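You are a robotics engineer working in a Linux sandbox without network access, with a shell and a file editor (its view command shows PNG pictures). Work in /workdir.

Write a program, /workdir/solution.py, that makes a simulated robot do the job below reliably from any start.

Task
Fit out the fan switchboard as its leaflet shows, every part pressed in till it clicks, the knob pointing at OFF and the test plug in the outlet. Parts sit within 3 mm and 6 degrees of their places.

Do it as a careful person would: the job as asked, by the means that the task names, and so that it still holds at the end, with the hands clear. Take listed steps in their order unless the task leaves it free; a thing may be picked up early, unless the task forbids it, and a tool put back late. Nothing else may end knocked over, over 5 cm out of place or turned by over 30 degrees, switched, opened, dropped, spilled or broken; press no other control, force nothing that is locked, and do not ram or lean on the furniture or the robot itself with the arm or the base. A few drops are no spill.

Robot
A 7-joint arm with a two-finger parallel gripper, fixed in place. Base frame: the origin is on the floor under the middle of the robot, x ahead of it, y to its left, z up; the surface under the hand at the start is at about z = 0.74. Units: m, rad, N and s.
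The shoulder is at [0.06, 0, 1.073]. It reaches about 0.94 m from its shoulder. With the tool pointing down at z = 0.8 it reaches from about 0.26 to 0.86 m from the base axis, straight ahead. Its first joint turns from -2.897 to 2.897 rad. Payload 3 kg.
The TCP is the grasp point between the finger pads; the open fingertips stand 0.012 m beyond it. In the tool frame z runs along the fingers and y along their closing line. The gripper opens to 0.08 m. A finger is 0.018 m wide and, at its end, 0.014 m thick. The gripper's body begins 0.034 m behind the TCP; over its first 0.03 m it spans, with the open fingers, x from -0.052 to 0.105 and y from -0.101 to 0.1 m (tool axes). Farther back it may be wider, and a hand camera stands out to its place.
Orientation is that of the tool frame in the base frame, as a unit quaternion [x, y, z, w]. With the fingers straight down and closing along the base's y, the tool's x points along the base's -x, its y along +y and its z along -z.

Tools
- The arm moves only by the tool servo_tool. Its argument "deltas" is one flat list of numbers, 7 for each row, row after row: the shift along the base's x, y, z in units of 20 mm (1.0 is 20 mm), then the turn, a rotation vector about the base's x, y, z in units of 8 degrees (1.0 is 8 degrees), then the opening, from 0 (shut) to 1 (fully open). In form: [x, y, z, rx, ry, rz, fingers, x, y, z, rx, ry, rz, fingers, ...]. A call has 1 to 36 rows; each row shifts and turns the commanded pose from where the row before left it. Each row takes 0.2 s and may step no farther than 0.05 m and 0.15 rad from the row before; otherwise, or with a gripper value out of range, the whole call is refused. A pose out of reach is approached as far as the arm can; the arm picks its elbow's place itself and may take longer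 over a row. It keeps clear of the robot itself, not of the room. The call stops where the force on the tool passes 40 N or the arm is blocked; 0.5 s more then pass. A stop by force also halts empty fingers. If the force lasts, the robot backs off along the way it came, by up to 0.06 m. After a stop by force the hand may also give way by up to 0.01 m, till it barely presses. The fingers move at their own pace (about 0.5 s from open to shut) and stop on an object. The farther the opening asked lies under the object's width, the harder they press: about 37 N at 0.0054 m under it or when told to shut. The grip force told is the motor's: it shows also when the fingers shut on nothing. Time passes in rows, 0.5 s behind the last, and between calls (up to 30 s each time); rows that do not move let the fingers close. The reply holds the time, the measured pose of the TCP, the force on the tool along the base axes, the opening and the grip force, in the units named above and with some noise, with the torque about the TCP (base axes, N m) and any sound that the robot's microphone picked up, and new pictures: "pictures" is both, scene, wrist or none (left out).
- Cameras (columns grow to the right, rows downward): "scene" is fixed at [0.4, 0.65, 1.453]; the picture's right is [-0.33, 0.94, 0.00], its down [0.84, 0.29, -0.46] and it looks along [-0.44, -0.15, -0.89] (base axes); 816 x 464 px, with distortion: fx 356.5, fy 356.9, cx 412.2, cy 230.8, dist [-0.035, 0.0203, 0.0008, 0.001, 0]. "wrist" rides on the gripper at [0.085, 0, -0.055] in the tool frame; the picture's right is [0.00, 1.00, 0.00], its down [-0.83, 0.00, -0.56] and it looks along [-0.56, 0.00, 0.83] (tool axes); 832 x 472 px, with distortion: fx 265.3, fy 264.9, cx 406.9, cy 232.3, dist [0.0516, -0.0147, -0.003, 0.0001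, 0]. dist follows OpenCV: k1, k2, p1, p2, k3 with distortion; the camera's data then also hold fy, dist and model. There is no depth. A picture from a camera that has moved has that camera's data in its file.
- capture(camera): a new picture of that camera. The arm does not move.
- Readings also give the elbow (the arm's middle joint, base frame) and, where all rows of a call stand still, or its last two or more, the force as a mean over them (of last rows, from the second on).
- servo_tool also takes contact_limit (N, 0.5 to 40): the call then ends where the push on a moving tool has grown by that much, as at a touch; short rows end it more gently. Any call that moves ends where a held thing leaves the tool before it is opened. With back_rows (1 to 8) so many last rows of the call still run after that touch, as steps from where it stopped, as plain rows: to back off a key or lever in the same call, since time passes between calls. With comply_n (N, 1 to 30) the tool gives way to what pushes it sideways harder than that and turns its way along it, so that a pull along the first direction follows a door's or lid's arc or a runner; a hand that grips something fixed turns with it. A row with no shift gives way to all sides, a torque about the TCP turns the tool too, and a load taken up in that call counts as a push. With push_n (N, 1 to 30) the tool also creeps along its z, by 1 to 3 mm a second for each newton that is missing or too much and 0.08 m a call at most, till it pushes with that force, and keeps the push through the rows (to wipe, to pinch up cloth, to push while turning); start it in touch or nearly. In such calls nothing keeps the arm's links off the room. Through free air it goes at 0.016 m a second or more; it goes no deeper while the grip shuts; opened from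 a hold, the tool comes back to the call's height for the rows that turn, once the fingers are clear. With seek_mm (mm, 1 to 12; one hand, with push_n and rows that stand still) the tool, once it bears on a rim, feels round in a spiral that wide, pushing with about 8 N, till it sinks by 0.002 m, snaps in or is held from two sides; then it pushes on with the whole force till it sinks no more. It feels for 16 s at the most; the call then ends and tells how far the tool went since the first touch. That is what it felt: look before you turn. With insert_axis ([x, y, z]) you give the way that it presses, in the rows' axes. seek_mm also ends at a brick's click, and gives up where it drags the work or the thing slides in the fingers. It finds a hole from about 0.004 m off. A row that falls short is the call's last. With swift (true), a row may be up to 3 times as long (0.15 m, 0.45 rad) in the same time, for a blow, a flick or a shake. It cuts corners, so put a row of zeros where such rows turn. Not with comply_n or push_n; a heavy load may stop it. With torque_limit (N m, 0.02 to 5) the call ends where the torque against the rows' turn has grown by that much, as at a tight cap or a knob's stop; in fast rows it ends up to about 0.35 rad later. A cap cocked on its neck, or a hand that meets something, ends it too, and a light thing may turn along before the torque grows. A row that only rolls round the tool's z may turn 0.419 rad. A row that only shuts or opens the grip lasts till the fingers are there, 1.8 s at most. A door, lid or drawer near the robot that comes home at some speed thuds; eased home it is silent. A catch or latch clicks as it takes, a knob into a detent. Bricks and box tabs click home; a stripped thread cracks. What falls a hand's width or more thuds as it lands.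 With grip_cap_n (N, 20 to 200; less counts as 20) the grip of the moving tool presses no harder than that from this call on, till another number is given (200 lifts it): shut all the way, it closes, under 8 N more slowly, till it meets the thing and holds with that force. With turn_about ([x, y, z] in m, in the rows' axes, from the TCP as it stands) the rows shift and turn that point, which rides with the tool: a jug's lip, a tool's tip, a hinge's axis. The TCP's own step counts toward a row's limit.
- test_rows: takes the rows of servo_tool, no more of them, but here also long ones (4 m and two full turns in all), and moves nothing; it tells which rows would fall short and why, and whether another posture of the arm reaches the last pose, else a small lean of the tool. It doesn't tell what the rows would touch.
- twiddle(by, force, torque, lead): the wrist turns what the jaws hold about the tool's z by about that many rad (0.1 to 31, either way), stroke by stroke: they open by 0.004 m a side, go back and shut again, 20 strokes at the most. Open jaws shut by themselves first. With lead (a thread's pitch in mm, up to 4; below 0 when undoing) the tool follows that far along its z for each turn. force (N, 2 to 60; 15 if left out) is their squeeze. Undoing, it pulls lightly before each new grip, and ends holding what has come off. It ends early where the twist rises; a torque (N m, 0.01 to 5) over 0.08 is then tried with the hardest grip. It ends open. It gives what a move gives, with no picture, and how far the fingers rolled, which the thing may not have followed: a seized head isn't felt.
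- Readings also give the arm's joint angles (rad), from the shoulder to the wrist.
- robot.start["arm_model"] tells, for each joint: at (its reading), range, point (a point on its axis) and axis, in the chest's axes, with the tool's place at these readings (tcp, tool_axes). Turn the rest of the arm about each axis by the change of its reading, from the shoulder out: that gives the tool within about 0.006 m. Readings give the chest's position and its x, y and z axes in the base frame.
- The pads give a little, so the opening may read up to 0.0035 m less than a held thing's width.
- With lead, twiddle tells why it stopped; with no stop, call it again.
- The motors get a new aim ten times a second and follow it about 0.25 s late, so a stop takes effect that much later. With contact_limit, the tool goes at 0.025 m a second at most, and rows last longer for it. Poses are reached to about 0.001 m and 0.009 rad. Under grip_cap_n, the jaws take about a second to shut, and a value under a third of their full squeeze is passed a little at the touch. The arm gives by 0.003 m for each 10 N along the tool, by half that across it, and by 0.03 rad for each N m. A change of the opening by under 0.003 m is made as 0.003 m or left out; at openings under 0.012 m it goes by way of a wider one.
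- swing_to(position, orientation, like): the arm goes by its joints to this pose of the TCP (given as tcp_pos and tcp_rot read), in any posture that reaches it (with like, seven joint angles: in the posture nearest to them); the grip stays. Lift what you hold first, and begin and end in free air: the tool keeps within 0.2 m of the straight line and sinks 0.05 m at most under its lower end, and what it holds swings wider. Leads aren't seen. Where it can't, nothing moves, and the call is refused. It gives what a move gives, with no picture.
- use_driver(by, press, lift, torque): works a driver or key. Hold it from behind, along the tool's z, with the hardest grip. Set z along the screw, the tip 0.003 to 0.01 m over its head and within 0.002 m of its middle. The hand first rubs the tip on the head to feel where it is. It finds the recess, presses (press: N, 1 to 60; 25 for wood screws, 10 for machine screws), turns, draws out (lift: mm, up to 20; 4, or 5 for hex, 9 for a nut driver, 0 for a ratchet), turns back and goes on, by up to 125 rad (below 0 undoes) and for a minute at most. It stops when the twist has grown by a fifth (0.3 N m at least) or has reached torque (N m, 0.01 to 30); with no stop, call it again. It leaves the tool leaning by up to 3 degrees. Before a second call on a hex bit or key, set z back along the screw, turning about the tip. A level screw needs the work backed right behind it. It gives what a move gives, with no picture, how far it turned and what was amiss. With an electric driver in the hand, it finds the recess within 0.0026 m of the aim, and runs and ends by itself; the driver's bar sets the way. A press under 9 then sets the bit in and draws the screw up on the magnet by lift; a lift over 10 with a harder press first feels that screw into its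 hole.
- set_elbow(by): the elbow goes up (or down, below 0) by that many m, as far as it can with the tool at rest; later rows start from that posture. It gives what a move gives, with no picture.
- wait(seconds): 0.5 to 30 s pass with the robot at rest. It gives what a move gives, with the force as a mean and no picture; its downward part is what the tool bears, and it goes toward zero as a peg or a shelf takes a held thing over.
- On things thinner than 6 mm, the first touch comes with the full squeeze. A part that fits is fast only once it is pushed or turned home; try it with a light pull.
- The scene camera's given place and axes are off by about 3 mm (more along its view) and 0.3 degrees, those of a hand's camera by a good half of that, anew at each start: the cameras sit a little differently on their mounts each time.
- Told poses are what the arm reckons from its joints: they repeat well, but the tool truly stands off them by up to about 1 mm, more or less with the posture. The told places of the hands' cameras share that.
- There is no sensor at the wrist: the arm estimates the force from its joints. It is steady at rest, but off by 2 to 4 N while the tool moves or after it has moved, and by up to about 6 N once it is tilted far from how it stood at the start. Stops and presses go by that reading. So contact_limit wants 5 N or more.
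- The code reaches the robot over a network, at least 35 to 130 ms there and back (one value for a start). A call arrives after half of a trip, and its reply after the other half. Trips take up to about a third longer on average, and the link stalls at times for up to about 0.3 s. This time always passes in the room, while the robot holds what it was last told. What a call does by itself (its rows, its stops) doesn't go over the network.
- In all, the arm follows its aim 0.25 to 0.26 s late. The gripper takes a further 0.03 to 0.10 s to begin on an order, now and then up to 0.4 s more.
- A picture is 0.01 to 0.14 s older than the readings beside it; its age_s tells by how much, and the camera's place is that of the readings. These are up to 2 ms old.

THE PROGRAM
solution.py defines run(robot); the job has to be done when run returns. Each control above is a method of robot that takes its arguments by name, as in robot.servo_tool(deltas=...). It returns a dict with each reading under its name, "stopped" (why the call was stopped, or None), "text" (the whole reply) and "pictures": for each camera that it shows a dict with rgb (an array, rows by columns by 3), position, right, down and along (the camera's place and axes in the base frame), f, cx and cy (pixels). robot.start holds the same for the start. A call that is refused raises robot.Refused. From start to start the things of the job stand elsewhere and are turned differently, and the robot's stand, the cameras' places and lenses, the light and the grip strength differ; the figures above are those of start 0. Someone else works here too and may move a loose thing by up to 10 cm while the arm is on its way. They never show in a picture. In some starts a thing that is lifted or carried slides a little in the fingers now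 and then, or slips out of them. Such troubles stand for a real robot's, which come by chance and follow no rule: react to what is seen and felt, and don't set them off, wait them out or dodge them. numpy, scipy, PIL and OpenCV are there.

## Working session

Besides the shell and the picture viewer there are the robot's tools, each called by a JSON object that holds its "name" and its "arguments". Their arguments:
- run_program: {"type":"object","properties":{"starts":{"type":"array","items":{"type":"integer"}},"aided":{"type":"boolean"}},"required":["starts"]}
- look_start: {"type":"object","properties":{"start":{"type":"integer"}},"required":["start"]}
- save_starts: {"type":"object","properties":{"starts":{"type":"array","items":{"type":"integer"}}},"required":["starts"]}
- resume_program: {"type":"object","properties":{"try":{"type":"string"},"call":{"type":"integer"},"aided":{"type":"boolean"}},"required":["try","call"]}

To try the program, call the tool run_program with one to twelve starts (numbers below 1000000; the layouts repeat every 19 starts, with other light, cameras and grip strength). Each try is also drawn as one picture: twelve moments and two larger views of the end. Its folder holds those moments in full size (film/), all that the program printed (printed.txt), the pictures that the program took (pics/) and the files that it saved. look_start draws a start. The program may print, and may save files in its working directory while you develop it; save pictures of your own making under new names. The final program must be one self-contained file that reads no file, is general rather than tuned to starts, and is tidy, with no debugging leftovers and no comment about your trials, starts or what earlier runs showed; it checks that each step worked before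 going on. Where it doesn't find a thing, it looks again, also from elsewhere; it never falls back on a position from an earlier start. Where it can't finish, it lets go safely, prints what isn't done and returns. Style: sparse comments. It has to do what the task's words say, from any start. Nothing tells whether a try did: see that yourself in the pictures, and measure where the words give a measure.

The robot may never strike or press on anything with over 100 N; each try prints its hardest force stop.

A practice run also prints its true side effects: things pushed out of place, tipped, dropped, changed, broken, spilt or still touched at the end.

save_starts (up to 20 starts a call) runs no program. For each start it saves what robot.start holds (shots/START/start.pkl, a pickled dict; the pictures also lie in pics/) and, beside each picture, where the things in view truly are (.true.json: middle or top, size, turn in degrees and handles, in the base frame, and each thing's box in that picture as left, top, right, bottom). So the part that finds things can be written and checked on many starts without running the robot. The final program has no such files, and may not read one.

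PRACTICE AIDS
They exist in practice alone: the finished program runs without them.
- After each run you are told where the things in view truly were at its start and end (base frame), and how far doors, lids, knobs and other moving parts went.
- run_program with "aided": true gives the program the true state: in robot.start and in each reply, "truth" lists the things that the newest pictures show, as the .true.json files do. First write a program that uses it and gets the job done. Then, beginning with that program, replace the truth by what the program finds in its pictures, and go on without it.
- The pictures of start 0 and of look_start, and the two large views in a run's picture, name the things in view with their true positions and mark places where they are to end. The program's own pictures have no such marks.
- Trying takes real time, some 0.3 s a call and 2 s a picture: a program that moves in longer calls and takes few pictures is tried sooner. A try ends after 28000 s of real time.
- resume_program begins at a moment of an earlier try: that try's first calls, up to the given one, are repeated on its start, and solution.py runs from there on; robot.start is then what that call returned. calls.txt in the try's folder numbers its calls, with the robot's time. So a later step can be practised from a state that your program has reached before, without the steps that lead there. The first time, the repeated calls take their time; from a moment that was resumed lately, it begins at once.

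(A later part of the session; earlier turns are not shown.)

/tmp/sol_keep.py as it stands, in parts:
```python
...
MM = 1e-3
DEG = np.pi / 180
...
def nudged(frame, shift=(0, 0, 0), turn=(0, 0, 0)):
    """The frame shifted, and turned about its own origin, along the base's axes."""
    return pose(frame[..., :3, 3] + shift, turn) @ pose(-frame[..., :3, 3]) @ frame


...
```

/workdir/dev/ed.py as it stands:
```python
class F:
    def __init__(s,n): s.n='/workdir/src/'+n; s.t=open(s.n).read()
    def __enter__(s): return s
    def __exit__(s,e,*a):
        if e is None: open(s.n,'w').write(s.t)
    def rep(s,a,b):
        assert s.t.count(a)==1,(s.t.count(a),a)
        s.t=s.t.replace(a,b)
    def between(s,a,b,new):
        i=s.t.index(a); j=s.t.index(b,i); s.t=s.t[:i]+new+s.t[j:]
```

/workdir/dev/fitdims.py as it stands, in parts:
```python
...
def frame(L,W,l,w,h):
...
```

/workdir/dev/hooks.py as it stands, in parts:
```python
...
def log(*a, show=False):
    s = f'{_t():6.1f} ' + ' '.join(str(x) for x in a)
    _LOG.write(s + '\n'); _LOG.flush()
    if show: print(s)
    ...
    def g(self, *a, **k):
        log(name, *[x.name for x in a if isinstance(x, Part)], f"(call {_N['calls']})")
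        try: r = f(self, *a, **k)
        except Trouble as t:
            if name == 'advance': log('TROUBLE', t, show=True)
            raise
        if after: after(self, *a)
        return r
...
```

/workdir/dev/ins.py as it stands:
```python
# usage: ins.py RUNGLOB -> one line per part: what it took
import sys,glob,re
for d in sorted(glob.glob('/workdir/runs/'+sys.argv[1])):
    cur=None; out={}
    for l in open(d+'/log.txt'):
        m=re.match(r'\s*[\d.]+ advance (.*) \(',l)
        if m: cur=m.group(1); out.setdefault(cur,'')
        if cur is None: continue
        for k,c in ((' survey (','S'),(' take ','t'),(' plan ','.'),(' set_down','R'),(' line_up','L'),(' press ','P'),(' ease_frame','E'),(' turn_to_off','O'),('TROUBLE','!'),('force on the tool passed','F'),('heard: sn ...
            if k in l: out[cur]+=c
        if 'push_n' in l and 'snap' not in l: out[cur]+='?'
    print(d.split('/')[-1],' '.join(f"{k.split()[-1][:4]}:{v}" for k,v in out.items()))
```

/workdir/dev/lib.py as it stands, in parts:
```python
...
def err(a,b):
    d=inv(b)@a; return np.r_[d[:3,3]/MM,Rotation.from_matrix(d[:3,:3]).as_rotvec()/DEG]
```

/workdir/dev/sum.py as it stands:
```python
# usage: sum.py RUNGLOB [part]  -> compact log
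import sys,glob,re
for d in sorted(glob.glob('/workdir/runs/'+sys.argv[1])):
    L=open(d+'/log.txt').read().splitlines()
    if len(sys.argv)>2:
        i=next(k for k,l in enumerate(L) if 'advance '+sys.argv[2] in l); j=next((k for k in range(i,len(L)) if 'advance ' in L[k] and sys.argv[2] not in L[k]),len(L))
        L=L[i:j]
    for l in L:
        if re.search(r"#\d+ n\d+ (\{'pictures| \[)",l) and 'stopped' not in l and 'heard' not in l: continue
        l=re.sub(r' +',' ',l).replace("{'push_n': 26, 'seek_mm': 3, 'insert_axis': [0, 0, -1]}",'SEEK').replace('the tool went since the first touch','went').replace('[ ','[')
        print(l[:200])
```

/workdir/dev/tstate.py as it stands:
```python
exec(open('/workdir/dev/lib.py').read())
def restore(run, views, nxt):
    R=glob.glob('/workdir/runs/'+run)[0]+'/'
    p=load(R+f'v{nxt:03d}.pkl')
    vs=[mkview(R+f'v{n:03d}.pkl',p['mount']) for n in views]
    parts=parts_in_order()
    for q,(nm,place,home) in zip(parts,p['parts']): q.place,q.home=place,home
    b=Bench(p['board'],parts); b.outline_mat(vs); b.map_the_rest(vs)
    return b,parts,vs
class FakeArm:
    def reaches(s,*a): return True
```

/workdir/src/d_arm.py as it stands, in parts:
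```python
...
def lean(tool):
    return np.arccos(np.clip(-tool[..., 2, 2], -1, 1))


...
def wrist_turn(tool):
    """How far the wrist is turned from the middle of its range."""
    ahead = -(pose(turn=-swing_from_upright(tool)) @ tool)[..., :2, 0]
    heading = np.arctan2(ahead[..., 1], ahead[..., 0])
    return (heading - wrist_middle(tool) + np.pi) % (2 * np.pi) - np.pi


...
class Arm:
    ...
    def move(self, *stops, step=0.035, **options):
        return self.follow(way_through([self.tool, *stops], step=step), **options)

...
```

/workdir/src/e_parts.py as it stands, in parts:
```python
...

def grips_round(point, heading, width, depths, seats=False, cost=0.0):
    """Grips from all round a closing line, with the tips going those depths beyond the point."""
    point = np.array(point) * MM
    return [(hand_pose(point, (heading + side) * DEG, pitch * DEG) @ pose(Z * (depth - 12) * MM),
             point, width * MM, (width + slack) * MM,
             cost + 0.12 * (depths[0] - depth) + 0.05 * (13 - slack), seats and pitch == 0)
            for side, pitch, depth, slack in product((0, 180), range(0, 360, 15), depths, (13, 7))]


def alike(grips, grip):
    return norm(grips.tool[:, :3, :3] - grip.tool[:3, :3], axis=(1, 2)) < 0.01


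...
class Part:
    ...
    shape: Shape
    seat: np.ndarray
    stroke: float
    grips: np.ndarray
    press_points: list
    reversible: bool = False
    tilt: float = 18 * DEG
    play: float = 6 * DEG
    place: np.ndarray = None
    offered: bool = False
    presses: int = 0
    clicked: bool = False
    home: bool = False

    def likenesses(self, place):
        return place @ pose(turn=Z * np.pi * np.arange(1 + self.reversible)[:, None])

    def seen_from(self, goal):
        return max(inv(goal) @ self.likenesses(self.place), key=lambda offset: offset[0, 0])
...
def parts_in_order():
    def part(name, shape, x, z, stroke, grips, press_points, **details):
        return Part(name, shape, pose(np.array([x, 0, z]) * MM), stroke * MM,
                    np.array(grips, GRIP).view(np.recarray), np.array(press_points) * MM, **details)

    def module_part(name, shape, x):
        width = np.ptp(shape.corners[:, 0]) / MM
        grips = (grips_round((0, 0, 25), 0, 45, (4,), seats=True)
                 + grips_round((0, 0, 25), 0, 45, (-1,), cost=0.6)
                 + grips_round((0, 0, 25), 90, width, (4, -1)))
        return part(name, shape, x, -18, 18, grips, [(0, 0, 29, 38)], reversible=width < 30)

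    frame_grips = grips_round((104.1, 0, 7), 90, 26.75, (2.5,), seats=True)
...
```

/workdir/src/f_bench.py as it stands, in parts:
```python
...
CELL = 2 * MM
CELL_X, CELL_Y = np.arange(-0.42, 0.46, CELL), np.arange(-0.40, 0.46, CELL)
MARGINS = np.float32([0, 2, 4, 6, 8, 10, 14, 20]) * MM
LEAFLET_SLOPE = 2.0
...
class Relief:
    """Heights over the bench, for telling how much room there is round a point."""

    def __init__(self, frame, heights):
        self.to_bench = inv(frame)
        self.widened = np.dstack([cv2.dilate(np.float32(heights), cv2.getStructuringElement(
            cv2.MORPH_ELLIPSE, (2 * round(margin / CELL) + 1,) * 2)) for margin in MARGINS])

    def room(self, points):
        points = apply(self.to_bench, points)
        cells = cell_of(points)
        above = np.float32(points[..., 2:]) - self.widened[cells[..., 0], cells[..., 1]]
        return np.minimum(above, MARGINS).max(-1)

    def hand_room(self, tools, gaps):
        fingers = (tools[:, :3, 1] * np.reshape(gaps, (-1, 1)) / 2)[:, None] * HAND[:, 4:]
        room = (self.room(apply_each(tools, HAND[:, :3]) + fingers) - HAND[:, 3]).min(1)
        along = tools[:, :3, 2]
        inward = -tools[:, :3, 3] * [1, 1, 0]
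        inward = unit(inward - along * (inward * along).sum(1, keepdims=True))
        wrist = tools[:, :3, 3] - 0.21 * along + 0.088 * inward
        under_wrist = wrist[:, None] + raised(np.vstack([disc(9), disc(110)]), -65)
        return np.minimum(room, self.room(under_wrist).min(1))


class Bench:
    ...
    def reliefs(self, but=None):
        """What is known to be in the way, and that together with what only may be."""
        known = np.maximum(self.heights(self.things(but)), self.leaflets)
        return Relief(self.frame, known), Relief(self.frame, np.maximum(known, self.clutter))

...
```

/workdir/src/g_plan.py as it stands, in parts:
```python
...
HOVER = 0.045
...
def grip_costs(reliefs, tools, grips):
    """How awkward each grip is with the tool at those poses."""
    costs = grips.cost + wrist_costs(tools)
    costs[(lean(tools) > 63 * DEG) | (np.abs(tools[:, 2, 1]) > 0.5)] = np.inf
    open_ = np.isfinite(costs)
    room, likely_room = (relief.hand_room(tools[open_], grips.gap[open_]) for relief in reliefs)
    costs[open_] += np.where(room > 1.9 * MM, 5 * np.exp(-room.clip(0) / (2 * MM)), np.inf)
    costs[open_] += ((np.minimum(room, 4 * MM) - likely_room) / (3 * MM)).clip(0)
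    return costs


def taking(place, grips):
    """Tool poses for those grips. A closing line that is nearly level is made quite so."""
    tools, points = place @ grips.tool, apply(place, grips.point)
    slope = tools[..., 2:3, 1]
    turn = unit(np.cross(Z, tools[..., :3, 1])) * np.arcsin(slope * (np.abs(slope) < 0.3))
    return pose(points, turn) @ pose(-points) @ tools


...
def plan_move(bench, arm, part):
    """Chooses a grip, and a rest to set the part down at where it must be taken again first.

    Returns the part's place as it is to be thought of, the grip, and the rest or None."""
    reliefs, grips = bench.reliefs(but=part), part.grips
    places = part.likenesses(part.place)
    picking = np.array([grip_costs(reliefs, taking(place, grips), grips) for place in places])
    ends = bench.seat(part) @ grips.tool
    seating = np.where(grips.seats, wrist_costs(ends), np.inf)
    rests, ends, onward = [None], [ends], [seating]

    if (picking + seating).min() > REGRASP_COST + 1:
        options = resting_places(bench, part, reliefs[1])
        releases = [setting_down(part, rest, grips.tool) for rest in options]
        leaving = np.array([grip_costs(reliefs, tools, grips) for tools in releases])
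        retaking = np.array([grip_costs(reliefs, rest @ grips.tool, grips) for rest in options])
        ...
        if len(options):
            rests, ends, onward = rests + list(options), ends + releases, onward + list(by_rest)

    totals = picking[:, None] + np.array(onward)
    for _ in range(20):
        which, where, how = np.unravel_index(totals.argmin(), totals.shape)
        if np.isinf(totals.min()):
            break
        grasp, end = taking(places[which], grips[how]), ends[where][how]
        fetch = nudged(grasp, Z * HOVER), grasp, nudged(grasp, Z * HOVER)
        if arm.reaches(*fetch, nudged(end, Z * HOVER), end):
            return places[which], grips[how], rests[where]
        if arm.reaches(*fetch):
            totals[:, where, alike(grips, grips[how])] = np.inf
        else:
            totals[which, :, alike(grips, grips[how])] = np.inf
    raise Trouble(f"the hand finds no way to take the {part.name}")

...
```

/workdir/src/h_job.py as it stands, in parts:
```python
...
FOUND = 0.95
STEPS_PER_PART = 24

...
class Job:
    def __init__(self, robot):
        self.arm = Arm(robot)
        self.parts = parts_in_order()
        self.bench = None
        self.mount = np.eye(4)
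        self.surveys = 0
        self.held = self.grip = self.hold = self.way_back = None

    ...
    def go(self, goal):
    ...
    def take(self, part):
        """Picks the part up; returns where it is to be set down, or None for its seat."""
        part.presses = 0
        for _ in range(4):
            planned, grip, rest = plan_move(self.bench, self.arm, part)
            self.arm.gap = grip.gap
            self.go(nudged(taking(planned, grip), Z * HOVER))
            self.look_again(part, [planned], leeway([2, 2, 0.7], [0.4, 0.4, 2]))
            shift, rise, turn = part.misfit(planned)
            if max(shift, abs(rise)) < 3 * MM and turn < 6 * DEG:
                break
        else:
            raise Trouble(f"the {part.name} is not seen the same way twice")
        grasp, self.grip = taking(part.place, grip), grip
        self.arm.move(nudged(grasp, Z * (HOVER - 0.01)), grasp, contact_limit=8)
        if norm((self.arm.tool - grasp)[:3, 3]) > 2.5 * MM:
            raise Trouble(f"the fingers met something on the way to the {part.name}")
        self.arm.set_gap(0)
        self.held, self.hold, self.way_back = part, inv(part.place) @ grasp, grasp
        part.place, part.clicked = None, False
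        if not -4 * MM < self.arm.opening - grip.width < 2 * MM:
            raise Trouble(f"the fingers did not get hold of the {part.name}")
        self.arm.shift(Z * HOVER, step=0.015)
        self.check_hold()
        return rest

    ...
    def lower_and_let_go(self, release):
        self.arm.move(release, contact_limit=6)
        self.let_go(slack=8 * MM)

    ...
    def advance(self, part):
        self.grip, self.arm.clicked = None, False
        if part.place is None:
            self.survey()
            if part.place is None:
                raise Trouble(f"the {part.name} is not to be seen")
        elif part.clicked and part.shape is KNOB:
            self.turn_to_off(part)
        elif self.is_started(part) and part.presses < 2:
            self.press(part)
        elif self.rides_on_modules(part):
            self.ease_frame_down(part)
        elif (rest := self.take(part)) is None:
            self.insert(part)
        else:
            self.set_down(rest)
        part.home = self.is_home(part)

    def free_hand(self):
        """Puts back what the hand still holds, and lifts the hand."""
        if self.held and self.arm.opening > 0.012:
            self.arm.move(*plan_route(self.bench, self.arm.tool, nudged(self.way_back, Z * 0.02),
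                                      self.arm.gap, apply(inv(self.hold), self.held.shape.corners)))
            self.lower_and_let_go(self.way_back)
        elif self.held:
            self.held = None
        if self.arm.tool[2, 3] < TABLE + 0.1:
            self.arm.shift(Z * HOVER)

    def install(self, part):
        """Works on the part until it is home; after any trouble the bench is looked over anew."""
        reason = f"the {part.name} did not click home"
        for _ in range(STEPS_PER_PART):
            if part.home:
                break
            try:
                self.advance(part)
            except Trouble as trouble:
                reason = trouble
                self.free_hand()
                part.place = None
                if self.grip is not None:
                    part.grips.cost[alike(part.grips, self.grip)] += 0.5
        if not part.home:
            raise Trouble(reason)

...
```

```bash
cd /workdir; cat > /tmp/e.py <<'EOF'
exec(open('/workdir/dev/ed.py').read())
with F('f_bench.py') as f:
    f.rep("MARGINS = np.float32([0, 2, 4, 6, 8, 10, 14, 20]) * MM", "MARGINS = np.float32([-12, -8, -4, 0, 2, 4, 6, 8, 10, 14, 20]) * MM")
    f.rep('''        self.widened = np.dstack([cv2.dilate(np.float32(heights), cv2.getStructuringElement(
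            cv2.MORPH_ELLIPSE, (2 * round(margin / CELL) + 1,) * 2)) for margin in MARGINS])
''', '''        self.widened = np.dstack([(cv2.dilate if margin > 0 else cv2.erode)(
            np.float32(heights),
            cv2.getStructuringElement(cv2.MORPH_ELLIPSE, (2 * round(abs(margin) / CELL) + 1,) * 2))
            for margin in MARGINS])
''')
    f.rep('"""Heights over the bench, for telling how much room there is round a point."""', '"""Heights over the bench, for telling how much room a point has, or how much it lacks."""')
with F('e_parts.py') as f:
    f.rep("def grips_round(point, heading, width, depths, seats=False, cost=0.0):", "def grips_round(point, heading, width, depths, seats=False, cost=0.0, pitches=range(0, 360, 15)):")
    f.rep("product((0, 180), range(0, 360, 15), depths, (13, 7))", "product((0, 180), pitches, depths, (13, 7))")
    f.rep('''                 + grips_round((0, 0, 25), 90, width, (4, -1)))
''', '''                 + grips_round((0, 0, 25), 90, width, (4, -1))
                 + grips_round((0, 0, 8), 0, 40, (4,), cost=0.6, pitches=range(90, 271, 30)))
''')
    f.rep("    place: np.ndarray = None\n", "    place: np.ndarray = None\n    failed_grasps: list = field(default_factory=list)\n")
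with F('g_plan.py') as f:
    f.rep("/ (3 * MM)).clip(0)", "/ (2 * MM)).clip(0)")
    f.rep('''    picking = np.array([grip_costs(reliefs, taking(place, grips), grips) for place in places])
''', '''    grasps = np.array([taking(place, grips) for place in places])
    picking = np.array([grip_costs(reliefs, tools, grips) for tools in grasps])
    for failed in part.failed_grasps:
        picking += 2 * np.exp(-2 * norm((grasps - failed) * [1, 1, 1, 40], axis=(2, 3)) ** 2)
''')
    f.rep("        grasp, end = taking(places[which], grips[how]), ends[where][how]\n", "        grasp, end = grasps[which, how], ends[where][how]\n")
with F('h_job.py') as f:
    f.rep("self.held = self.grip = self.hold = self.way_back = None", "self.held = self.grip = self.hold = self.grasp = None")
    f.rep('''            self.arm.gap = grip.gap
            self.go(nudged(taking(planned, grip), Z * HOVER))
''', '''            self.grip, self.grasp, self.arm.gap = grip, taking(planned, grip), grip.gap
            self.go(nudged(self.grasp, Z * HOVER))
''')
    f.rep('''        grasp, self.grip = taking(part.place, grip), grip
        self.arm.move(nudged(grasp, Z * (HOVER - 0.01)), grasp, contact_limit=8)
        if norm((self.arm.tool - grasp)[:3, 3]) > 2.5 * MM:''', '''        self.grasp = taking(part.place, grip)
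        self.arm.move(nudged(self.grasp, Z * (HOVER - 0.01)), self.grasp, contact_limit=8)
        if norm((self.arm.tool - self.grasp)[:3, 3]) > 2.5 * MM:''')
    f.rep("        self.held, self.hold, self.way_back = part, inv(part.place) @ grasp, grasp\n", "        self.held, self.hold = part, inv(part.place) @ self.grasp\n")
    f.rep("nudged(self.way_back, Z * 0.02)", "nudged(self.grasp, Z * 0.02)")
    f.rep("self.lower_and_let_go(self.way_back)", "self.lower_and_let_go(self.grasp)")
    f.rep("self.grip, self.arm.clicked = None, False", "self.grasp, self.arm.clicked = None, False")
    f.rep('''                if self.grip is not None:
                    part.grips.cost[alike(part.grips, self.grip)] += 0.5
''', '''                if self.grasp is not None:
                    part.failed_grasps.append(self.grasp)
''')
    f.rep("STEPS_PER_PART = 24", "STEPS_PER_PART = 36")
EOF
python3 /tmp/e.py; export OMP_NUM_THREADS=1; cat > /tmp/t.py <<'EOF'
exec(open('/workdir/dev/tstate.py').read())
b,parts,vs=restore('022_start20',range(10,17),17)
q=parts[0]; rel=b.reliefs(but=q)
for place in q.likenesses(q.place)[:1]:
    tools=taking(place,q.grips); c=grip_costs(rel,tools,q.grips)
    r0,r1=(r.hand_room(tools,q.grips.gap) for r in rel)
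    for i in np.argsort(c)[:12]:
        if np.isfinite(c[i]): print(f'{c[i]:.2f} lean {lean(tools[i])/DEG:.0f} wrist {wrist_turn(tools[i])/DEG:.0f} gap {q.grips.gap[i]*1e3:.0f} room {r0[i]*1e3:.1f} {r1[i]*1e3:.1f}', err(tools[i],b.frame)[:3], (b.frame[:3,:3].T@tools[i][:3,2]).round(2))
for k in range(5):
    t=time.time(); pl,g,rest=plan_move(b,FakeArm(),q); T=taking(pl,g); print(err(T,b.frame),lean(T)/DEG,g.width,g.gap,err(rest,b.frame),time.time()-t); q.failed_grasps.append(T)
EOF
python3 /tmp/t.py
```

```text
0.93 lean 2 wrist -11 gap 53 room 5.5 5.5 [-224.38   -6.     18.07] [-0.04  0.02 -1.  ]
1.22 lean 2 wrist -11 gap 47 room 5.5 5.5 [-224.38   -6.     18.07] [-0.04  0.02 -1.  ]
1.89 lean 2 wrist 169 gap 53 room 5.5 5.5 [-224.38   -6.     18.07] [-0.04  0.02 -1.  ]
2.19 lean 2 wrist 169 gap 47 room 5.5 5.5 [-224.38   -6.     18.07] [-0.04  0.02 -1.  ]
5.82 lean 17 wrist 168 gap 58 room 8.0 -4.0 [-237.1    -1.7    23.23] [-0.28  0.1  -0.95]
6.12 lean 17 wrist 168 gap 52 room 8.0 -4.0 [-237.1    -1.7    23.23] [-0.28  0.1  -0.95]
6.23 lean 2 wrist -12 gap 58 room 6.2 -8.0 [-240.47   -0.54   18.82] [-0.04  0.02 -1.  ]
6.45 lean 32 wrist 168 gap 58 room 6.0 -4.0 [-234.19   -2.68   21.79] [-0.51  0.18 -0.84]
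6.52 lean 2 wrist -12 gap 52 room 6.2 -8.0 [-240.47   -0.54   18.82] [-0.04  0.02 -1.  ]
6.70 lean 2 wrist -12 gap 58 room 8.0 -8.0 [-240.26   -0.63   23.82] [-0.04  0.02 -1.  ]
6.74 lean 13 wrist -12 gap 58 room 4.8 -8.4 [-242.44    0.13   18.64] [ 0.21 -0.06 -0.98]
6.75 lean 32 wrist 168 gap 52 room 6.0 -4.0 [-234.19   -2.68   21.79] [-0.51  0.18 -0.84]
[-246.48    1.49   22.37   24.98  150.7    -5.72] 27.566811029600487 0.045 0.058 [-124.   -156.09    0.05   -0.     -0.    -90.  ] 3.993677854537964
[-224.38   -6.     18.07 -176.88   29.2     3.84] 2.4331889703997884 0.04 0.053 [-197.07  -64.34   10.76   90.73  -52.38   90.73] 3.90582537651062
[-246.48    1.49   22.37   24.98  150.7    -5.72] 27.566811029600487 0.045 0.058 [-124.   -156.09    0.05   -0.     -0.    -90.  ] 3.9326353073120117
[-224.38   -6.     18.07  -28.92 -175.17   -1.06] 2.4331889703997884 0.04 0.053 [-197.07  -64.34   10.76   90.73  -52.38   90.73] 3.945991039276123
[-224.38   -6.     18.07 -176.88   29.2     3.84] 2.4331889703997884 0.04 0.053 [-197.07  -64.34   10.76   90.73  -52.38   90.73] 3.8936665058135986
```

```bash
cd /workdir; ls dev; cat > /tmp/e.py <<'EOF'
exec(open('/workdir/dev/ed.py').read())
with F('g_plan.py') as f:
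    f.rep("    costs[open_] += ((np.minimum(room, 4 * MM) - likely_room) / (2 * MM)).clip(0)\n",
          "    costs[open_] += (np.minimum(room, 4 * MM) - likely_room).clip(0) / (3 * MM)\n    costs[open_] += (-likely_room).clip(0) / MM\n")
EOF
python3 /tmp/e.py; export OMP_NUM_THREADS=1; python3 /tmp/t.py | tail -5; cat > dev/tplan3.py <<'EOF'
exec(open('/workdir/dev/tstate.py').read())
import re
for run in sys.argv[1:]:
  for d in sorted(glob.glob('/workdir/runs/'+run)):
    L=open(d+'/log.txt').read().split('\n'); vs=[]; 
    i=next(k for k,l in enumerate(L) if ' survey (' in l)
    for l in L[i:]:
        m=re.match(r'\s*[\d.]+\s+view (\d+)',l)
        if m: vs.append(int(m.group(1)))
        if ' board [' in l: break
    b,parts,_=restore(d.split('/')[-1],vs,vs[-1]+1)
    out=[]
    for q in parts:
        if q.place is None: out.append('none'); continue
        try:
            pl,g,rest=plan_move(b,FakeArm(),q); T=taking(pl,g); r=b.reliefs(but=q)
            out.append(f"{q.name[:4]}:{'R' if rest is not None else '-'}{lean(T)/DEG:.0f}/{r[1].hand_room(T[None],g.gap)[0]*1e3:.0f}")
        except Trouble: out.append(q.name[:4]+':X')
        q.home=True
    print(d.split('/')[-1],*out,flush=True)
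EOF
python3 dev/tplan3.py '017*' '018*' '019*' '020*'; python3 dev/ins.py '01[789]*' | sed 's/[^ :a-z0-9_R]//g' | cut -c1-150
```

```text
E0.npy
base.py
base2.py
build.py
calib.pkl
calib.py
cases.py
colours.npy
colours.py
core0.py
ed.py
exp_turn.py
finger.py
fitboard.py
fitdims.py
fitparts.py
fitparts2.py
fitplug.py
hooks.py
ins.py
label.pkl
label.py
layers.py
lib.py
plan.py
plugsheet.py
sets.py
show.py
state.py
sum.py
t1.py
tboard.py
tfind.py
tflip.py
thand.py
tinsp.py
tknob.py
tknob2.py
tknob3.py
tmarks.py
tools.py
tplan.py
tplan2.py
tprom.py
trecall.py
tsearch.py
tseat.py
tshape.py
tstate.py
tsurv.py
tsurv2.py
vcol.py
x_frame.py
x_rows.py
x_steer.py
[-224.38   -6.     18.07 -176.88   29.2     3.84] 2.4331889703997884 0.04 0.053 [-188.    -61.91   10.7    69.28  -69.28   69.28] 4.112426519393921
[-224.38   -6.     18.07  -28.92 -175.17   -1.06] 2.4331889703997884 0.04 0.053 [-197.07  -64.34   10.76   90.73  -52.38   90.73] 4.0277204513549805
[-224.38   -6.     18.07 -176.88   29.2     3.84] 2.4331889703997884 0.04 0.053 [-188.    -61.91   10.7    69.28  -69.28   69.28] 4.008203029632568
[-246.48    1.49   22.37   24.98  150.7    -5.72] 27.566811029600487 0.045 0.058 [-124.   -156.09    0.05   -0.     -0.    -90.  ] 4.0335533618927
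[-224.38   -6.     18.07  -28.92 -175.17   -1.06] 2.4331889703997884 0.04 0.053 [-197.07  -64.34   10.76   90.73  -52.38   90.73] 4.095742702484131
017_start0 fuse:R15/6 lamp:-0/8 firs:-1/12 seco:R0/10 regu:-0/12 outl:-0/12 cove:-0/3 knob:-1/6 test:R15/2
017_start3 fuse:-1/12 lamp:-0/12 firs:-0/12 seco:-0/12 regu:-1/12 outl:-0/7 cove:-0/4 knob:-2/2 test:-3/6
018_start1 fuse:-1/12 lamp:R0/7 firs:-1/12 seco:-1/12 regu:-0/11 outl:-0/9 cove:-0/4 knob:-1/5 test:R0/4
018_start2 fuse:-1/12 lamp:-1/12 firs:-1/12 seco:-0/12 regu:-1/12 outl:-0/4 cove:-0/4 knob:-2/4 test:R16/4
018_start4 fuse:-0/12 lamp:R1/12 firs:-1/12 seco:-1/12 regu:-0/0 outl:-0/12 cove:-0/4 knob:-1/5 test:R16/5
018_start5 fuse:-1/8 lamp:-1/12 firs:-2/12 seco:-1/12 regu:-0/12 outl:-1/12 cove:-0/4 knob:-3/6 test:R8/8
019_start10 fuse:-0/12 lamp:-0/6 firs:-1/12 seco:-1/12 regu:-0/6 outl:-0/11 cove:-0/4 knob:-2/6 test:R4/12
019_start11 fuse:-1/-0 lamp:-1/12 firs:-1/12 seco:-0/8 regu:-0/11 outl:-1/12 cove:-0/5 knob:-1/4 test:-0/9
019_start5 fuse:-1/8 lamp:-1/12 firs:-2/12 seco:-1/12 regu:-0/12 outl:-1/12 cove:-0/5 knob:-3/6 test:R8/9
019_start6 fuse:R1/12 lamp:-0/-2 firs:-1/12 seco:-1/12 regu:-1/0 outl:-1/12 cove:-0/4 knob:-1/5 test:-0/12
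019_start7 fuse:-0/4 lamp:-1/8 firs:-0/12 seco:-0/12 regu:-1/8 outl:-1/12 cove:-0/4 knob:-1/5 test:R13/4
019_start8 fuse:-0/12 lamp:X firs:-1/4 seco:-1/4 regu:-1/12 outl:-0/12 cove:-0/4 knob:-3/6 test:-3/4
020_start12 fuse:-0/12 lamp:-0/12 firs:-0/12 seco:-0/12 regu:-1/12 outl:-1/12 cove:-0/4 knob:-2/6 test:-0/12
020_start13 fuse:-0/10 lamp:-1/9 firs:-1/7 seco:-0/12 regu:-0/12 outl:-0/12 cove:-0/4 knob:-1/6 test:-0/-0
020_start14 fuse:-0/12 lamp:-1/10 firs:-0/8 seco:-2/12 regu:-1/12 outl:-0/8 cove:-0/5 knob:-1/6 test:-0/12
020_start15 fuse:-1/12 lamp:-1/2 firs:-1/12 seco:-1/12 regu:-1/9 outl:-0/12 cove:-0/5 knob:-1/4 test:-2/3
020_start16 fuse:-0/10 lamp:-2/8 firs:-1/12 seco:-0/12 regu:-0/10 outl:-0/12 cove:-0/5 knob:-1/5 test:-0/6
020_start17 fuse:R1/12 lamp:-0/7 firs:-1/12 seco:-1/6 regu:R0/12 outl:-0/10 cove:-0/4 knob:-0/6 test:R15/5
020_start18 fuse:-0/8 lamp:-1/-4 firs:-1/12 none regu:-1/12 outl:-1/12 cove:-0/4 knob:-3/2 test:-0/6
017_start0 fuse:tRt lamp:t swit:t swit:tRt regu:t outl:t fram:t knob:t plug:tRtRtRtRt
017_start3 fuse:tt lamp:t swit:t swit:t regu:t outl:t fram:t knob:t plug:t
018_start1 fuse:t lamp:tRt swit:t swit:t regu:t outl:t fram:t knob:t plug:tRt
018_start2 fuse:t lamp:t swit:t swit:t regu:tt outl:tvt fram:t knob:t plug:tRt
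018_start4 fuse:tt lamp:tRt swit:t swit:t regu:t outl:t fram:t knob:t plug:tRt
018_start5 fuse:ttRt lamp:ttRt
019_start10 fuse:t lamp:t swit:t swit:t regu:t outl:t fram:t knob:t plug:tRt
019_start11 fuse:t lamp:t swit:t swit:t regu:t outl:t fram:t knob:t plug:t
019_start5 fuse:tt lamp:t swit:t swit:t regu:t outl:t fram:t knob:t
019_start6 fuse:tRt lamp:tt swit:t swit:t regu:ttRt
019_start7 fuse:t lamp:t swit:t swit:t regu:ttt outl:t fram:t knob:t plug:tRt
019_start8 fuse:t lamp:ttttt swit:t swit:t regu:t outl:t fram:t knob:t plug:t
```

```bash
cd /workdir; f() { python3 dev/sum.py $1 "$2" | cut -c1-210 | grep -v "free_hand\|advance\|survey\|no reach"; echo; }; f 022_start37 test | head -16; f 022_start21 fuse | grep -v "view" | tail -22 | head -8; f 022_start19 test | grep -v "view" | tail -22; f 022_start22 outlet;  python3 dev/ins.py 019_start8
```

```text
 290.4 take test plug (call 163)
 290.4 plan test plug grip [0. 0. -33. 0. 0. 0.] gap 53 rest None 0.0s
 294.0 view 36
 294.0 track [190.7 -10.2 -38.9 0.1 -0.4 134.2] moved [0. -0.5 0.9 -0.1 -0.1 -0.7] e0.86 c0.76 m0.84
 296.8 #167 n4 {'contact_limit': 8} [190.3 -10.2 -6.2 -165.5 69.7 0.4] miss [-0.4 0.1 0.3 0.2 -0.2 -0.1] F [1.4, -0.3, -0.9] op 53.0 
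 299.6 insert test plug (call 169)
 304.0 line_up test plug (call 170)
 304.9 view 37
 304.9 track [70.7 0.2 30.4 0.2 0.2 -0. ] moved [1.8 -0.9 -0.9 -0.1 0.3 0. ] e0.65 c0.57 m0.00
 310.6 #173 n2 SEEK [66.8 1.8 28.2 -0.5 179.5 -0.1] miss [-1.5 1. 19.8 0.4 -0.4 -0.4] F [-0.4, 0.7, -0.9] op 39.4 ['went: [0.0002, 0.0003, -0.012', 'heard: snap', 'stopped in row 2: it sank and bears 
 312.9 inspect test plug (call 175)
 313.9 view 38
 313.9 track [71.1 0.6 -7.6 -0.2 -1.7 0.7] moved [3.6 0.6 -1.6 -0.2 -1.7 0.7] e0.88 c0.65 m0.87
 313.9 TROUBLE the test plug has clicked but is not seen in its place
 319.5 view 39
 323.7 view 40
 31.5 plan fuse grip [0. 0. -33. -0. -0. -180.] gap 58 rest None 0.1s
 65.8 track [-24. -138.6 -40. -0.3 0.4 44.1] moved [-0.9 0.6 -0.4 -0. 0.1 -0.2] e0.57 c0.74 m0.00
 68.6 #27 n4 {'contact_limit': 8} [-24. -137.5 -6.7 166.8 67.1 -0.8] miss [0.4 -0.7 -0.3 -0. -0.1 0.2] F [0.7, 0.4, 2.0] op 58.0 
 71.5 insert fuse (call 29)
 73.7 line_up fuse (call 30)
 74.7 track [-79.8 -0.3 19.2 -0.6 -2.5 1.1] moved [-0.7 -0.8 -1.2 -0.9 -2.5 0.7] e0.71 c0.93 m0.00
 80.6 #33 n2 SEEK [-79.6 0.8 15.2 -179.6 0. 2.4] miss [-1.5 0.3 21.6 -0.1 0.7 -1.1] F [0.3, 1.4, 3.8] op 44.1 ['went: [-0.0018, 0.0016, -0.01', 'heard: snap', 'stopped in row 2: it sank and bears agai
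 83.8 inspect fuse (call 36)
 385.2 #197 n4 {'contact_limit': 8} [134.6 -124.6 -17.2 -161.4 42.1 43.5] miss [-0.2 -0.2 0.6 -0.1 0.1 -0.1] F [-1.3, -0.5, 1.9] op 52.7 
 388.0 set_down (call 199)
 397.5 track [16.6 -132.9 -17.8 -44.8 11.4 114.5] moved [-15.2 -2. -6.2 -4.5 29.3 -13.8] e0.45 c0.74 m0.00
 399.4 #203 n4 {'contact_limit': 6} [8.2 -130.7 2.8 -40.9 -95.1 -31.9] miss [1.1 -0.2 0.1 0.2 -2.1 0.2] F [-0.8, 1.0, 4.0] op 41.5 ['stopped in row 4: the force on the tool changed by as much a']
 401.7 take test plug (call 205)
 401.7 plan test plug grip [0. 0. -33. 0. 0. 0.] gap 53 rest None 0.0s
 410.1 track [2.7 -123.9 -39.3 -32.6 3.3 139.1] moved [2.9 1.2 -0.5 -9.8 11.9 20.7] e0.29 c0.54 m0.49
 410.1 TROUBLE the test plug is not where it was
 436.2 board [234.1 464.4 779.1] mount [0.3 0.3 -3.5 -0.1 -0.2 0. ]
 436.2 test plug [-8.5 -120.1 -40.6 0.1 -0.1 159.8]
 436.2 take test plug (call 230)
 436.2 plan test plug grip [0. 0. -39. 0. 0. 0.] gap 53 rest None 0.1s
 447.8 track [-8.7 -120.2 -40.7 0.4 -0.2 159.7] moved [0.1 0.1 -0.1 0. -0.2 -0.1] e0.96 c0.50 m0.87
 450.6 #234 n4 {'contact_limit': 8} [-8.1 -120.2 -1.6 -177. 31.5 0.1] miss [0.3 -0.2 -0.2 -0. 0.2 -0.1] F [-0.3, -0.5, 1.0] op 53.0 
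 453.4 insert test plug (call 236)
 458.4 line_up test plug (call 237)
 459.3 track [67.3 -0.4 30.5 -0.3 -0.4 0.2] moved [-0.7 -0.5 -0.1 -0. -0. 0.1] e0.74 c0.76 m0.00
 465.1 #240 n2 SEEK [68.2 1.6 32.6 -0.9 -179.6 0. ] miss [-0.1 1.5 20.7 0.2 0. 0.7] F [-2.7, 0.1, 1.2] op 39.1 ['went: [0.0, 0.0003, -0.012]', 'heard: snap', 'stopped in row 2: it sank and bears again
 467.4 inspect test plug (call 242)
 468.3 track [67.3 1.3 -6.4 -0.1 0.2 -0.1] moved [-0.2 1.3 -0.4 -0.1 0.2 -0.1] e0.90 c0.80 m0.78
 468.3 seen test plug click [-0.2 1.3 -0.4 -0.1 0.2 -0.1]

 245.2 take outlet (call 127)
 245.2 plan outlet grip [0. 0. -33. -0. -0. -180.] gap 58 rest None 0.1s
 256.0 view 33
 256.0 track [-145.2 -101.4 -39.5 0.1 1.1 116.5] moved [-0.5 -0. -0. -0.2 0.2 -0.3] e0.87 c0.93 m0.89
 258.8 #132 n4 {'contact_limit': 8} [-144.9 -101. -6.7 -94.1 -153.4 0.6] miss [-0.1 0.2 0.2 0.3 0.2 -0.4] F [-0.4, -0.9, 1.3] op 58.1 
 261.6 insert outlet (call 134)
 266.1 line_up outlet (call 135)
 267.1 view 34
 267.1 track [68.4 -1.4 19.7 -0.9 0.1 -0. ] moved [0.5 -0.8 0.2 -0.1 0. -0.1] e0.55 c0.91 m0.00
 271.6 #138 n2 SEEK [65.9 0.3 16.3 180. 0.1 -0. ] miss [0.2 0.7 18.8 0.1 0. -0.5] F [-0.5, -1.1, 1.4] op 44.6 ['went: [-0.0003, 0.0008, -0.01', 'stopped in row 2: it sank and bears again, or is held f
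 273.9 #141 n1 [66.1 0.5 14.8 180. 0.1 -0. ] miss [0.2 0.2 -1.4 -0.1 -0. 0. ] F [-6.4, 3.9, 24.7] op 44.6 ['heard: snap']
 274.6 #142 n1 [66.1 0.5 14.8 180. 0.1 -0. ] miss [0. 0. 8.2 0. -0. -0. ] F [-0.1, -0.8, 3.5] op 44.6 ['heard: pop']
 275.6 #143 n1 [66.2 0.5 14.8 180. 0.1 -0. ] miss [0.1 0.1 0. -0. -0. -0. ] F [0.2, -0.5, 1.0] op 49.8 ['heard: snap']
 276.9 inspect outlet (call 144)
 277.9 view 35
 277.9 track [67.9 -0.1 -17.1 0.1 -0.3 0. ] moved [0.4 -0.1 0.9 0.1 -0.3 0. ] e0.82 c0.85 m0.90
 277.9 seen outlet click [0.4 -0.1 0.9 0.1 -0.3 0. ]

019_start8 fuse:St.L* lamp:tt!Stt!St.LF* swit:t.L* swit:t.LF* regu:t.L?* outl:t.L* fram:t.LEP* knob:t.L** plug:t.L*
```

```bash
cd /workdir; cat runs/*/log.txt | grep -o "'heard:[^']*'" | sort | uniq -c | sort -rn; grep -l "heard.*pop" runs/*/log.txt; grep -B3 -A3 "heard.*pop" runs/019_start8/log.txt | cut -c1-220
```

```text
    234 'heard: snap'
      8 'heard: pop'
runs/018_start2/log.txt
runs/019_start7/log.txt
runs/019_start8/log.txt
runs/020_start16/log.txt
runs/020_start17/log.txt
runs/020_start18/log.txt
runs/022_start22/log.txt
 277.6    #134 n1  [ -1.2   0.6  14.4 179.8  -1.3  -0.1] miss [-0.  -0.2 -1.5 -0.1  0.1  0.2] F [-3.1, 10.8, 30.3] op 43.9 ['heard: snap']
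 278.4    #135 n1  [ -1.1   0.5  14.5 179.8  -1.4  -0.1] miss [ 0.1  0.1 10.   0.  -0.   0.1] F [11.1, 15.6, 3.2] op 43.9 
 279.8    #136 n1  [ -1.2   0.5  14.5 179.8  -1.4   0.1] miss [-0.1  0.   0.   0.1  0.1 -0. ] F [0.0, -0.3, 1.4] op 48.9 
 281.2    #137 n4  [  7.1  -4.4  56.  178.8  -3.2   0.6] miss [ 8.4  4.9  3.5 -1.   0.3  1.1] F [-1.4, 0.1, 0.3] op 48.9 ['heard: pop']
 281.2 inspect regulator (call 137)
 282.2    #138 n2 {'pictures': 'wrist'} [  7.2  -4.2  55.8 178.8  -3.2   0.6] miss [ 0.1 -0.2  0.2  0.   0.  -0. ] F [-1.4, -0.1, 0.5] op 48.9 
 282.2   view 37
```

```bash
cd /workdir; sed -n '/insert regulator/,/insert outlet/p' runs/019_start8/log.txt | cut -c1-250 | head -40; for r in 018_start2 019_start7; do grep -B6 -A8 "heard.*pop" runs/$r/log.txt | cut -c1-230; echo; done
```

```text
 251.0 insert regulator (call 126)
 253.5    #127 n9  [   0.1    1.1   52.4 -179.8    0.     0.2] miss [ 0.1 -1.1  0.6 -0.2 -0.1  0. ] F [-1.2, -1.2, 0.9] op 43.9 
 253.5 line_up regulator (call 127)
 254.4    #128 n2 {'pictures': 'wrist'} [   0.2    1.2   52.9 -179.8    0.     0.2] miss [ 0.1 -0.1 -0.5  0.  -0.  -0. ] F [-1.0, -0.9, 1.2] op 43.9 
 254.4   view 36
 254.4   track [-0.1  0.3 20.3  0.1  0.3  0. ] moved [-0.3 -1.   0.4 -0.1  0.1  0. ] e0.66 c0.88 m0.22
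 254.4   track [-0.   0.2 20.4 -0.1  0.3  0.1] moved [-0.2 -1.   0.5  0.   0.2  0.1] e0.63 c0.89 m0.22
 256.1    #129 n4  [  -1.7    0.6   35.  -179.8    0.     0.2] miss [-0.7  0.3  0.2  0.2 -0.3 -0. ] F [-1.4, 0.7, 2.0] op 43.9 
 274.5    #130 n2 {'push_n': 26, 'seek_mm': 3, 'insert_axis': [0, 0, -1]} [ -1.2   0.4  15.7 179.8  -1.   -0.1] miss [ 0.6  0.2 19.3 -0.4  0.1  0.6] F [11.0, 15.2, 4.4] op 43.9 ['the tool went since the first touch: [-0.0001, -0.0004, 0.00']
 275.3    #131 n1  [ -1.2   0.4  15.6 179.8  -1.   -0.1] miss [-0.   0.  -2.4  0.   0.  -0. ] F [9.5, 14.6, 9.2] op 43.9 
 276.1    #132 n1  [ -1.2   0.4  15.5 179.8  -1.   -0.2] miss [-0.   0.  -2.4  0.1 -0.1 -0. ] F [7.0, 13.4, 16.3] op 43.9 
 276.8    #133 n1  [ -1.2   0.4  15.4 179.8  -1.   -0.2] miss [-0.   0.  -2.4 -0.   0.   0. ] F [5.2, 12.7, 20.9] op 43.9 
 277.6    #134 n1  [ -1.2   0.6  14.4 179.8  -1.3  -0.1] miss [-0.  -0.2 -1.5 -0.1  0.1  0.2] F [-3.1, 10.8, 30.3] op 43.9 ['heard: snap']
 278.4    #135 n1  [ -1.1   0.5  14.5 179.8  -1.4  -0.1] miss [ 0.1  0.1 10.   0.  -0.   0.1] F [11.1, 15.6, 3.2] op 43.9 
 279.8    #136 n1  [ -1.2   0.5  14.5 179.8  -1.4   0.1] miss [-0.1  0.   0.   0.1  0.1 -0. ] F [0.0, -0.3, 1.4] op 48.9 
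 281.2    #137 n4  [  7.1  -4.4  56.  178.8  -3.2   0.6] miss [ 8.4  4.9  3.5 -1.   0.3  1.1] F [-1.4, 0.1, 0.3] op 48.9 ['heard: pop']
 281.2 inspect regulator (call 137)
 282.2    #138 n2 {'pictures': 'wrist'} [  7.2  -4.2  55.8 178.8  -3.2   0.6] miss [ 0.1 -0.2  0.2  0.   0.  -0. ] F [-1.4, -0.1, 0.5] op 48.9 
 282.2   view 37
 282.2   track [ -0.4   0.  -16.9  -0.1   0.7   0.3] moved [-0.4  0.   1.1 -0.1  0.7  0.3] e0.85 c0.71 m0.47
 282.2  home regulator click [-0.4  0.   1.1 -0.1  0.7  0.3]
 282.2 advance outlet (call 138)
 282.2 take outlet (call 138)
 282.2  plan outlet grip [  0.   0. -33.   0.   0.   0.] gap 58 rest None 0.0s
 284.8    #140 n8  [-147.3 -118.2   39.7 -176.6  -34.6    0.2] miss [-0.6 -1.1 -1.2  0.2  0.3  0. ] F [-1.2, -0.1, 2.1] op 58.0 
 285.7    #141 n2 {'pictures': 'wrist'} [-147.1 -118.3   39.7 -176.6  -34.6    0.2] miss [ 0.1  0.2 -0.  -0.  -0.   0. ] F [-1.1, -0.2, 2.1] op 58.0 
 285.7   view 38
 285.7   track [-146.8 -119.8  -39.7   -0.3   -0.7 -157.8] moved [ 0.4  0.3 -0.3 -0.1  0.2 -0. ] e0.85 c0.88 m0.83
 288.6    #142 n4 {'contact_limit': 8} [-146.2 -119.6   -7.6  176.2   34.5   -0.8] miss [ 0.5  0.2  0.9 -0.2 -0.3  0. ] F [0.0, -0.2, 2.0] op 58.0 
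 290.1    #143 n1  [-146.2 -119.7   -7.5  176.2   34.5   -0.8] miss [-0.   0.1 -0.1  0.  -0.   0. ] F [-0.2, -0.2, 2.0] op 44.7 
 291.5    #144 n4  [-146.1 -119.8   37.6  176.2   34.5   -0.8] miss [ 0.   0.2 -0.1  0.  -0.   0. ] F [-1.8, -0.3, 0.4] op 44.7 
 291.5 insert outlet (call 144)
 204.6    #100 n3  [ -0.1   0.5  59.9 179.8  -0.1  -2.2] miss [-0.1 -0.1  0.7  0.   0.3 -0.2] F [2.8, 1.0, -1.0] op 58.1 
 205.6    #101 n2 {'pictures': 'wrist'} [ -0.1   0.4  60.1 179.8  -0.1  -2.2] miss [-0.1  0.1 -0.2  0.   0.  -0. ] F [2.7, 0.9, -1.1] op 58.1 
 205.6   view 25
 205.6   track [ -1.1   0.1 -18.    2.4  -0.2 179.8] moved [ 0.1  0.2 -0.6  0.1  0.2 -0. ] e0.88 c0.70 m0.52
 208.5    #102 n4 {'contact_limit': 8} [ -0.4   0.7  15.1 179.4  -0.9  -2.8] miss [-0.3 -0.6 -0.2 -0.3 -0.2  0.3] F [1.0, 1.3, -0.5] op 58.1 
 210.0    #103 n1  [ -0.5  -0.1  14.9 179.4  -0.9  -3.1] miss [-0.1  0.8  0.2 -0.1 -0.2  0. ] F [-2.3, -0.6, 1.7] op 44.0 
 211.4    #104 n4  [  0.5   0.   59.9 179.7  -0.9  -3.3] miss [ 1.  -0.  -0.   0.3 -0.1 -0. ] F [2.7, 2.3, -2.3] op 44.0 ['heard: pop']
 211.4 insert regulator (call 104)
 217.2    #105 n25  [  -0.5    0.3   52.8    0.1 -180.    -0.5] miss [ 0.5  0.2  0.2  0.   0.  -0.1] F [1.6, 0.8, -2.5] op 44.0 
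 217.2 line_up regulator (call 105)
 218.2    #106 n2 {'pictures': 'wrist'} [  -0.5    0.3   52.8    0.3 -180.    -0.5] miss [ 0.   0.   0.   0.   0.  -0.1] F [1.6, 0.8, -2.4] op 44.0 
 218.2   view 26
 218.2   track [-2.3  0.2 21.3 -1.3  0.2 -1.8] moved [-1.8 -0.3  1.4 -1.6  0.2 -2. ] e0.66 c0.82 m0.29
 218.2   track [-1.5  1.  20.8 -0.  -0.1  0.2] moved [-1.   0.7  1.  -0.  -0.1  0. ] e0.53 c0.82 m0.29
 219.9    #107 n4  [   3.1   -0.5   34.6    3.2 -179.9   -2.6] miss [-0.4 -0.1 -0.5 -0.1  0.2 -0.1] F [0.4, 1.5, -2.0] op 44.0 

 200.3    #102 n25  [  -0.1    0.1   59.6    0.6 -178.7    0.2] miss [ 0.2  0.1 -0.1  0.2  0.2  0.1] F [-0.9, -1.6, 2.4] op 58.0 
 201.2    #103 n2 {'pictures': 'wrist'} [  -0.1   -0.1   59.5    0.6 -178.7    0.2] miss [-0.  -0.1  0.1 -0.  -0.  -0. ] F [-0.8, -1.6, 2.4] op 58.0 
 201.2   view 25
 201.2   track [  -0.    -0.3  -17.9    0.2    0.5 -179.4] moved [-0.6  0.   0.5 -0.9  1.3  0.1] e0.92 c0.50 m0.41
 204.1    #104 n4 {'contact_limit': 8} [  0.3  -0.2  15.5  -0.6 179.6   0.5] miss [-0.4  0.2 -0.5 -0.3 -0.3  0.1] F [-0.5, -1.2, 1.4] op 58.0 
 205.5    #105 n1  [  0.4   0.3  15.7  -0.6 179.7   0.5] miss [-0.1  0.5 -0.2  0.   0.1  0. ] F [1.2, 1.6, 1.3] op 44.2 
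 206.9    #106 n4  [  0.1  -0.9  60.2  -0.6 179.7   0.5] miss [ 0.3 -1.1  0.5  0.  -0.  -0. ] F [-0.4, -1.4, 1.3] op 44.2 ['heard: pop']
 206.9 insert regulator (call 106)
 212.6    #107 n25  [  -0.6   -0.4   52.7 -179.8   -0.6   -0.2] miss [-0.6  0.4  0.3 -0.1  0.1 -0.4] F [-0.8, -0.8, 1.1] op 44.2 
 212.6 line_up regulator (call 107)
 213.6    #108 n2 {'pictures': 'wrist'} [  -0.5   -0.6   52.6 -179.8   -0.6   -0.2] miss [0.1 0.1 0.1 0.  0.  0. ] F [-0.7, -0.8, 1.2] op 44.2 
 213.6   view 26
 213.6   track [  -1.4   -0.8   18.5   -0.     0.5 -179.3] moved [  -1.    -0.3   -1.1   -0.2    0.2 -179.7] e0.70 c0.73 m0.30
 213.6   track [  -1.4   -0.9   18.5    0.     0.1 -179.3] moved [  -1.    -0.3   -1.1   -0.2    0.3 -179.7] e0.64 c0.73 m0.30
 219.6    #109 n26  [  -0.1   -0.7   36.5   -0.5 -179.7   -0. ] miss [-1.2 -0.2  0.1  0.1  0.1 -0. ] F [-1.7, -0.2, 1.2] op 44.2 
--
 246.7    #125 n3  [ -0.1  -0.1  60.  179.8  -0.7  -1.7] miss [-0.2 -0.  -0.2 -0.2  0.2  0. ] F [-1.2, -1.1, 2.3] op 58.0 
 247.6    #126 n2 {'pictures': 'wrist'} [ -0.   -0.2  60.  179.8  -0.7  -1.7] miss [ 0.1  0.1 -0.   0.   0.   0. ] F [-1.1, -1.2, 2.5] op 58.0 
 247.6   view 29
 247.6   track [ -0.6   0.2 -18.2   1.8  -1.1 179.4] moved [-0.  -0.   0.   0.   0.1 -0.1] e0.90 c0.42 m0.57
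 250.4    #127 n4 {'contact_limit': 8} [ -0.4  -0.1  14.6 179.8  -0.7  -1.7] miss [-0.4  0.   0.2 -0.2  0.1 -0.1] F [-1.4, -0.9, 1.6] op 58.0 
 251.9    #128 n1  [ -0.4   0.2  14.7 179.8  -0.7  -1.7] miss [-0.  -0.3 -0.1  0.   0.   0. ] F [-1.0, -0.8, 1.4] op 44.2 
 253.3    #129 n4  [  0.1  -0.9  59.6 179.8  -0.7  -1.7] miss [0.5 1.1 0.1 0.  0.  0. ] F [0.1, -0.5, 0.3] op 44.2 ['heard: pop']
 253.3 insert regulator (call 129)
 259.0    #130 n25  [  0.   -0.1  52.8  -0.1 179.9   1.1] miss [-0.   0.   0.2  0.  -0.1 -0.1] F [0.3, -1.1, 1.7] op 44.2 
 259.0 line_up regulator (call 130)
 260.0    #131 n2 {'pictures': 'wrist'} [  0.   -0.1  53.3  -0.1 179.9   1.1] miss [-0.   0.  -0.5 -0.  -0.   0. ] F [-0.2, -1.0, 1.7] op 44.2 
 260.0   view 30
 260.0   track [ 0.3 -0.4 20.3  0.7  1.5  0.2] moved [ 0.2 -0.7  0.   0.1  1.6  0.1] e0.85 c0.82 m0.35
 260.0   track [ 0.3 -0.4 20.4  0.7  1.5  0.2] moved [ 0.2 -0.4  0.   0.8  1.6  0.1] e0.85 c0.81 m0.35
 261.6    #132 n4  [ -0.7   0.6  35.3   0.6 178.3  -0. ] miss [ 0.2  0.3  0.7 -0.1 -0.1  0.2] F [0.3, -0.8, 1.7] op 44.2 
```

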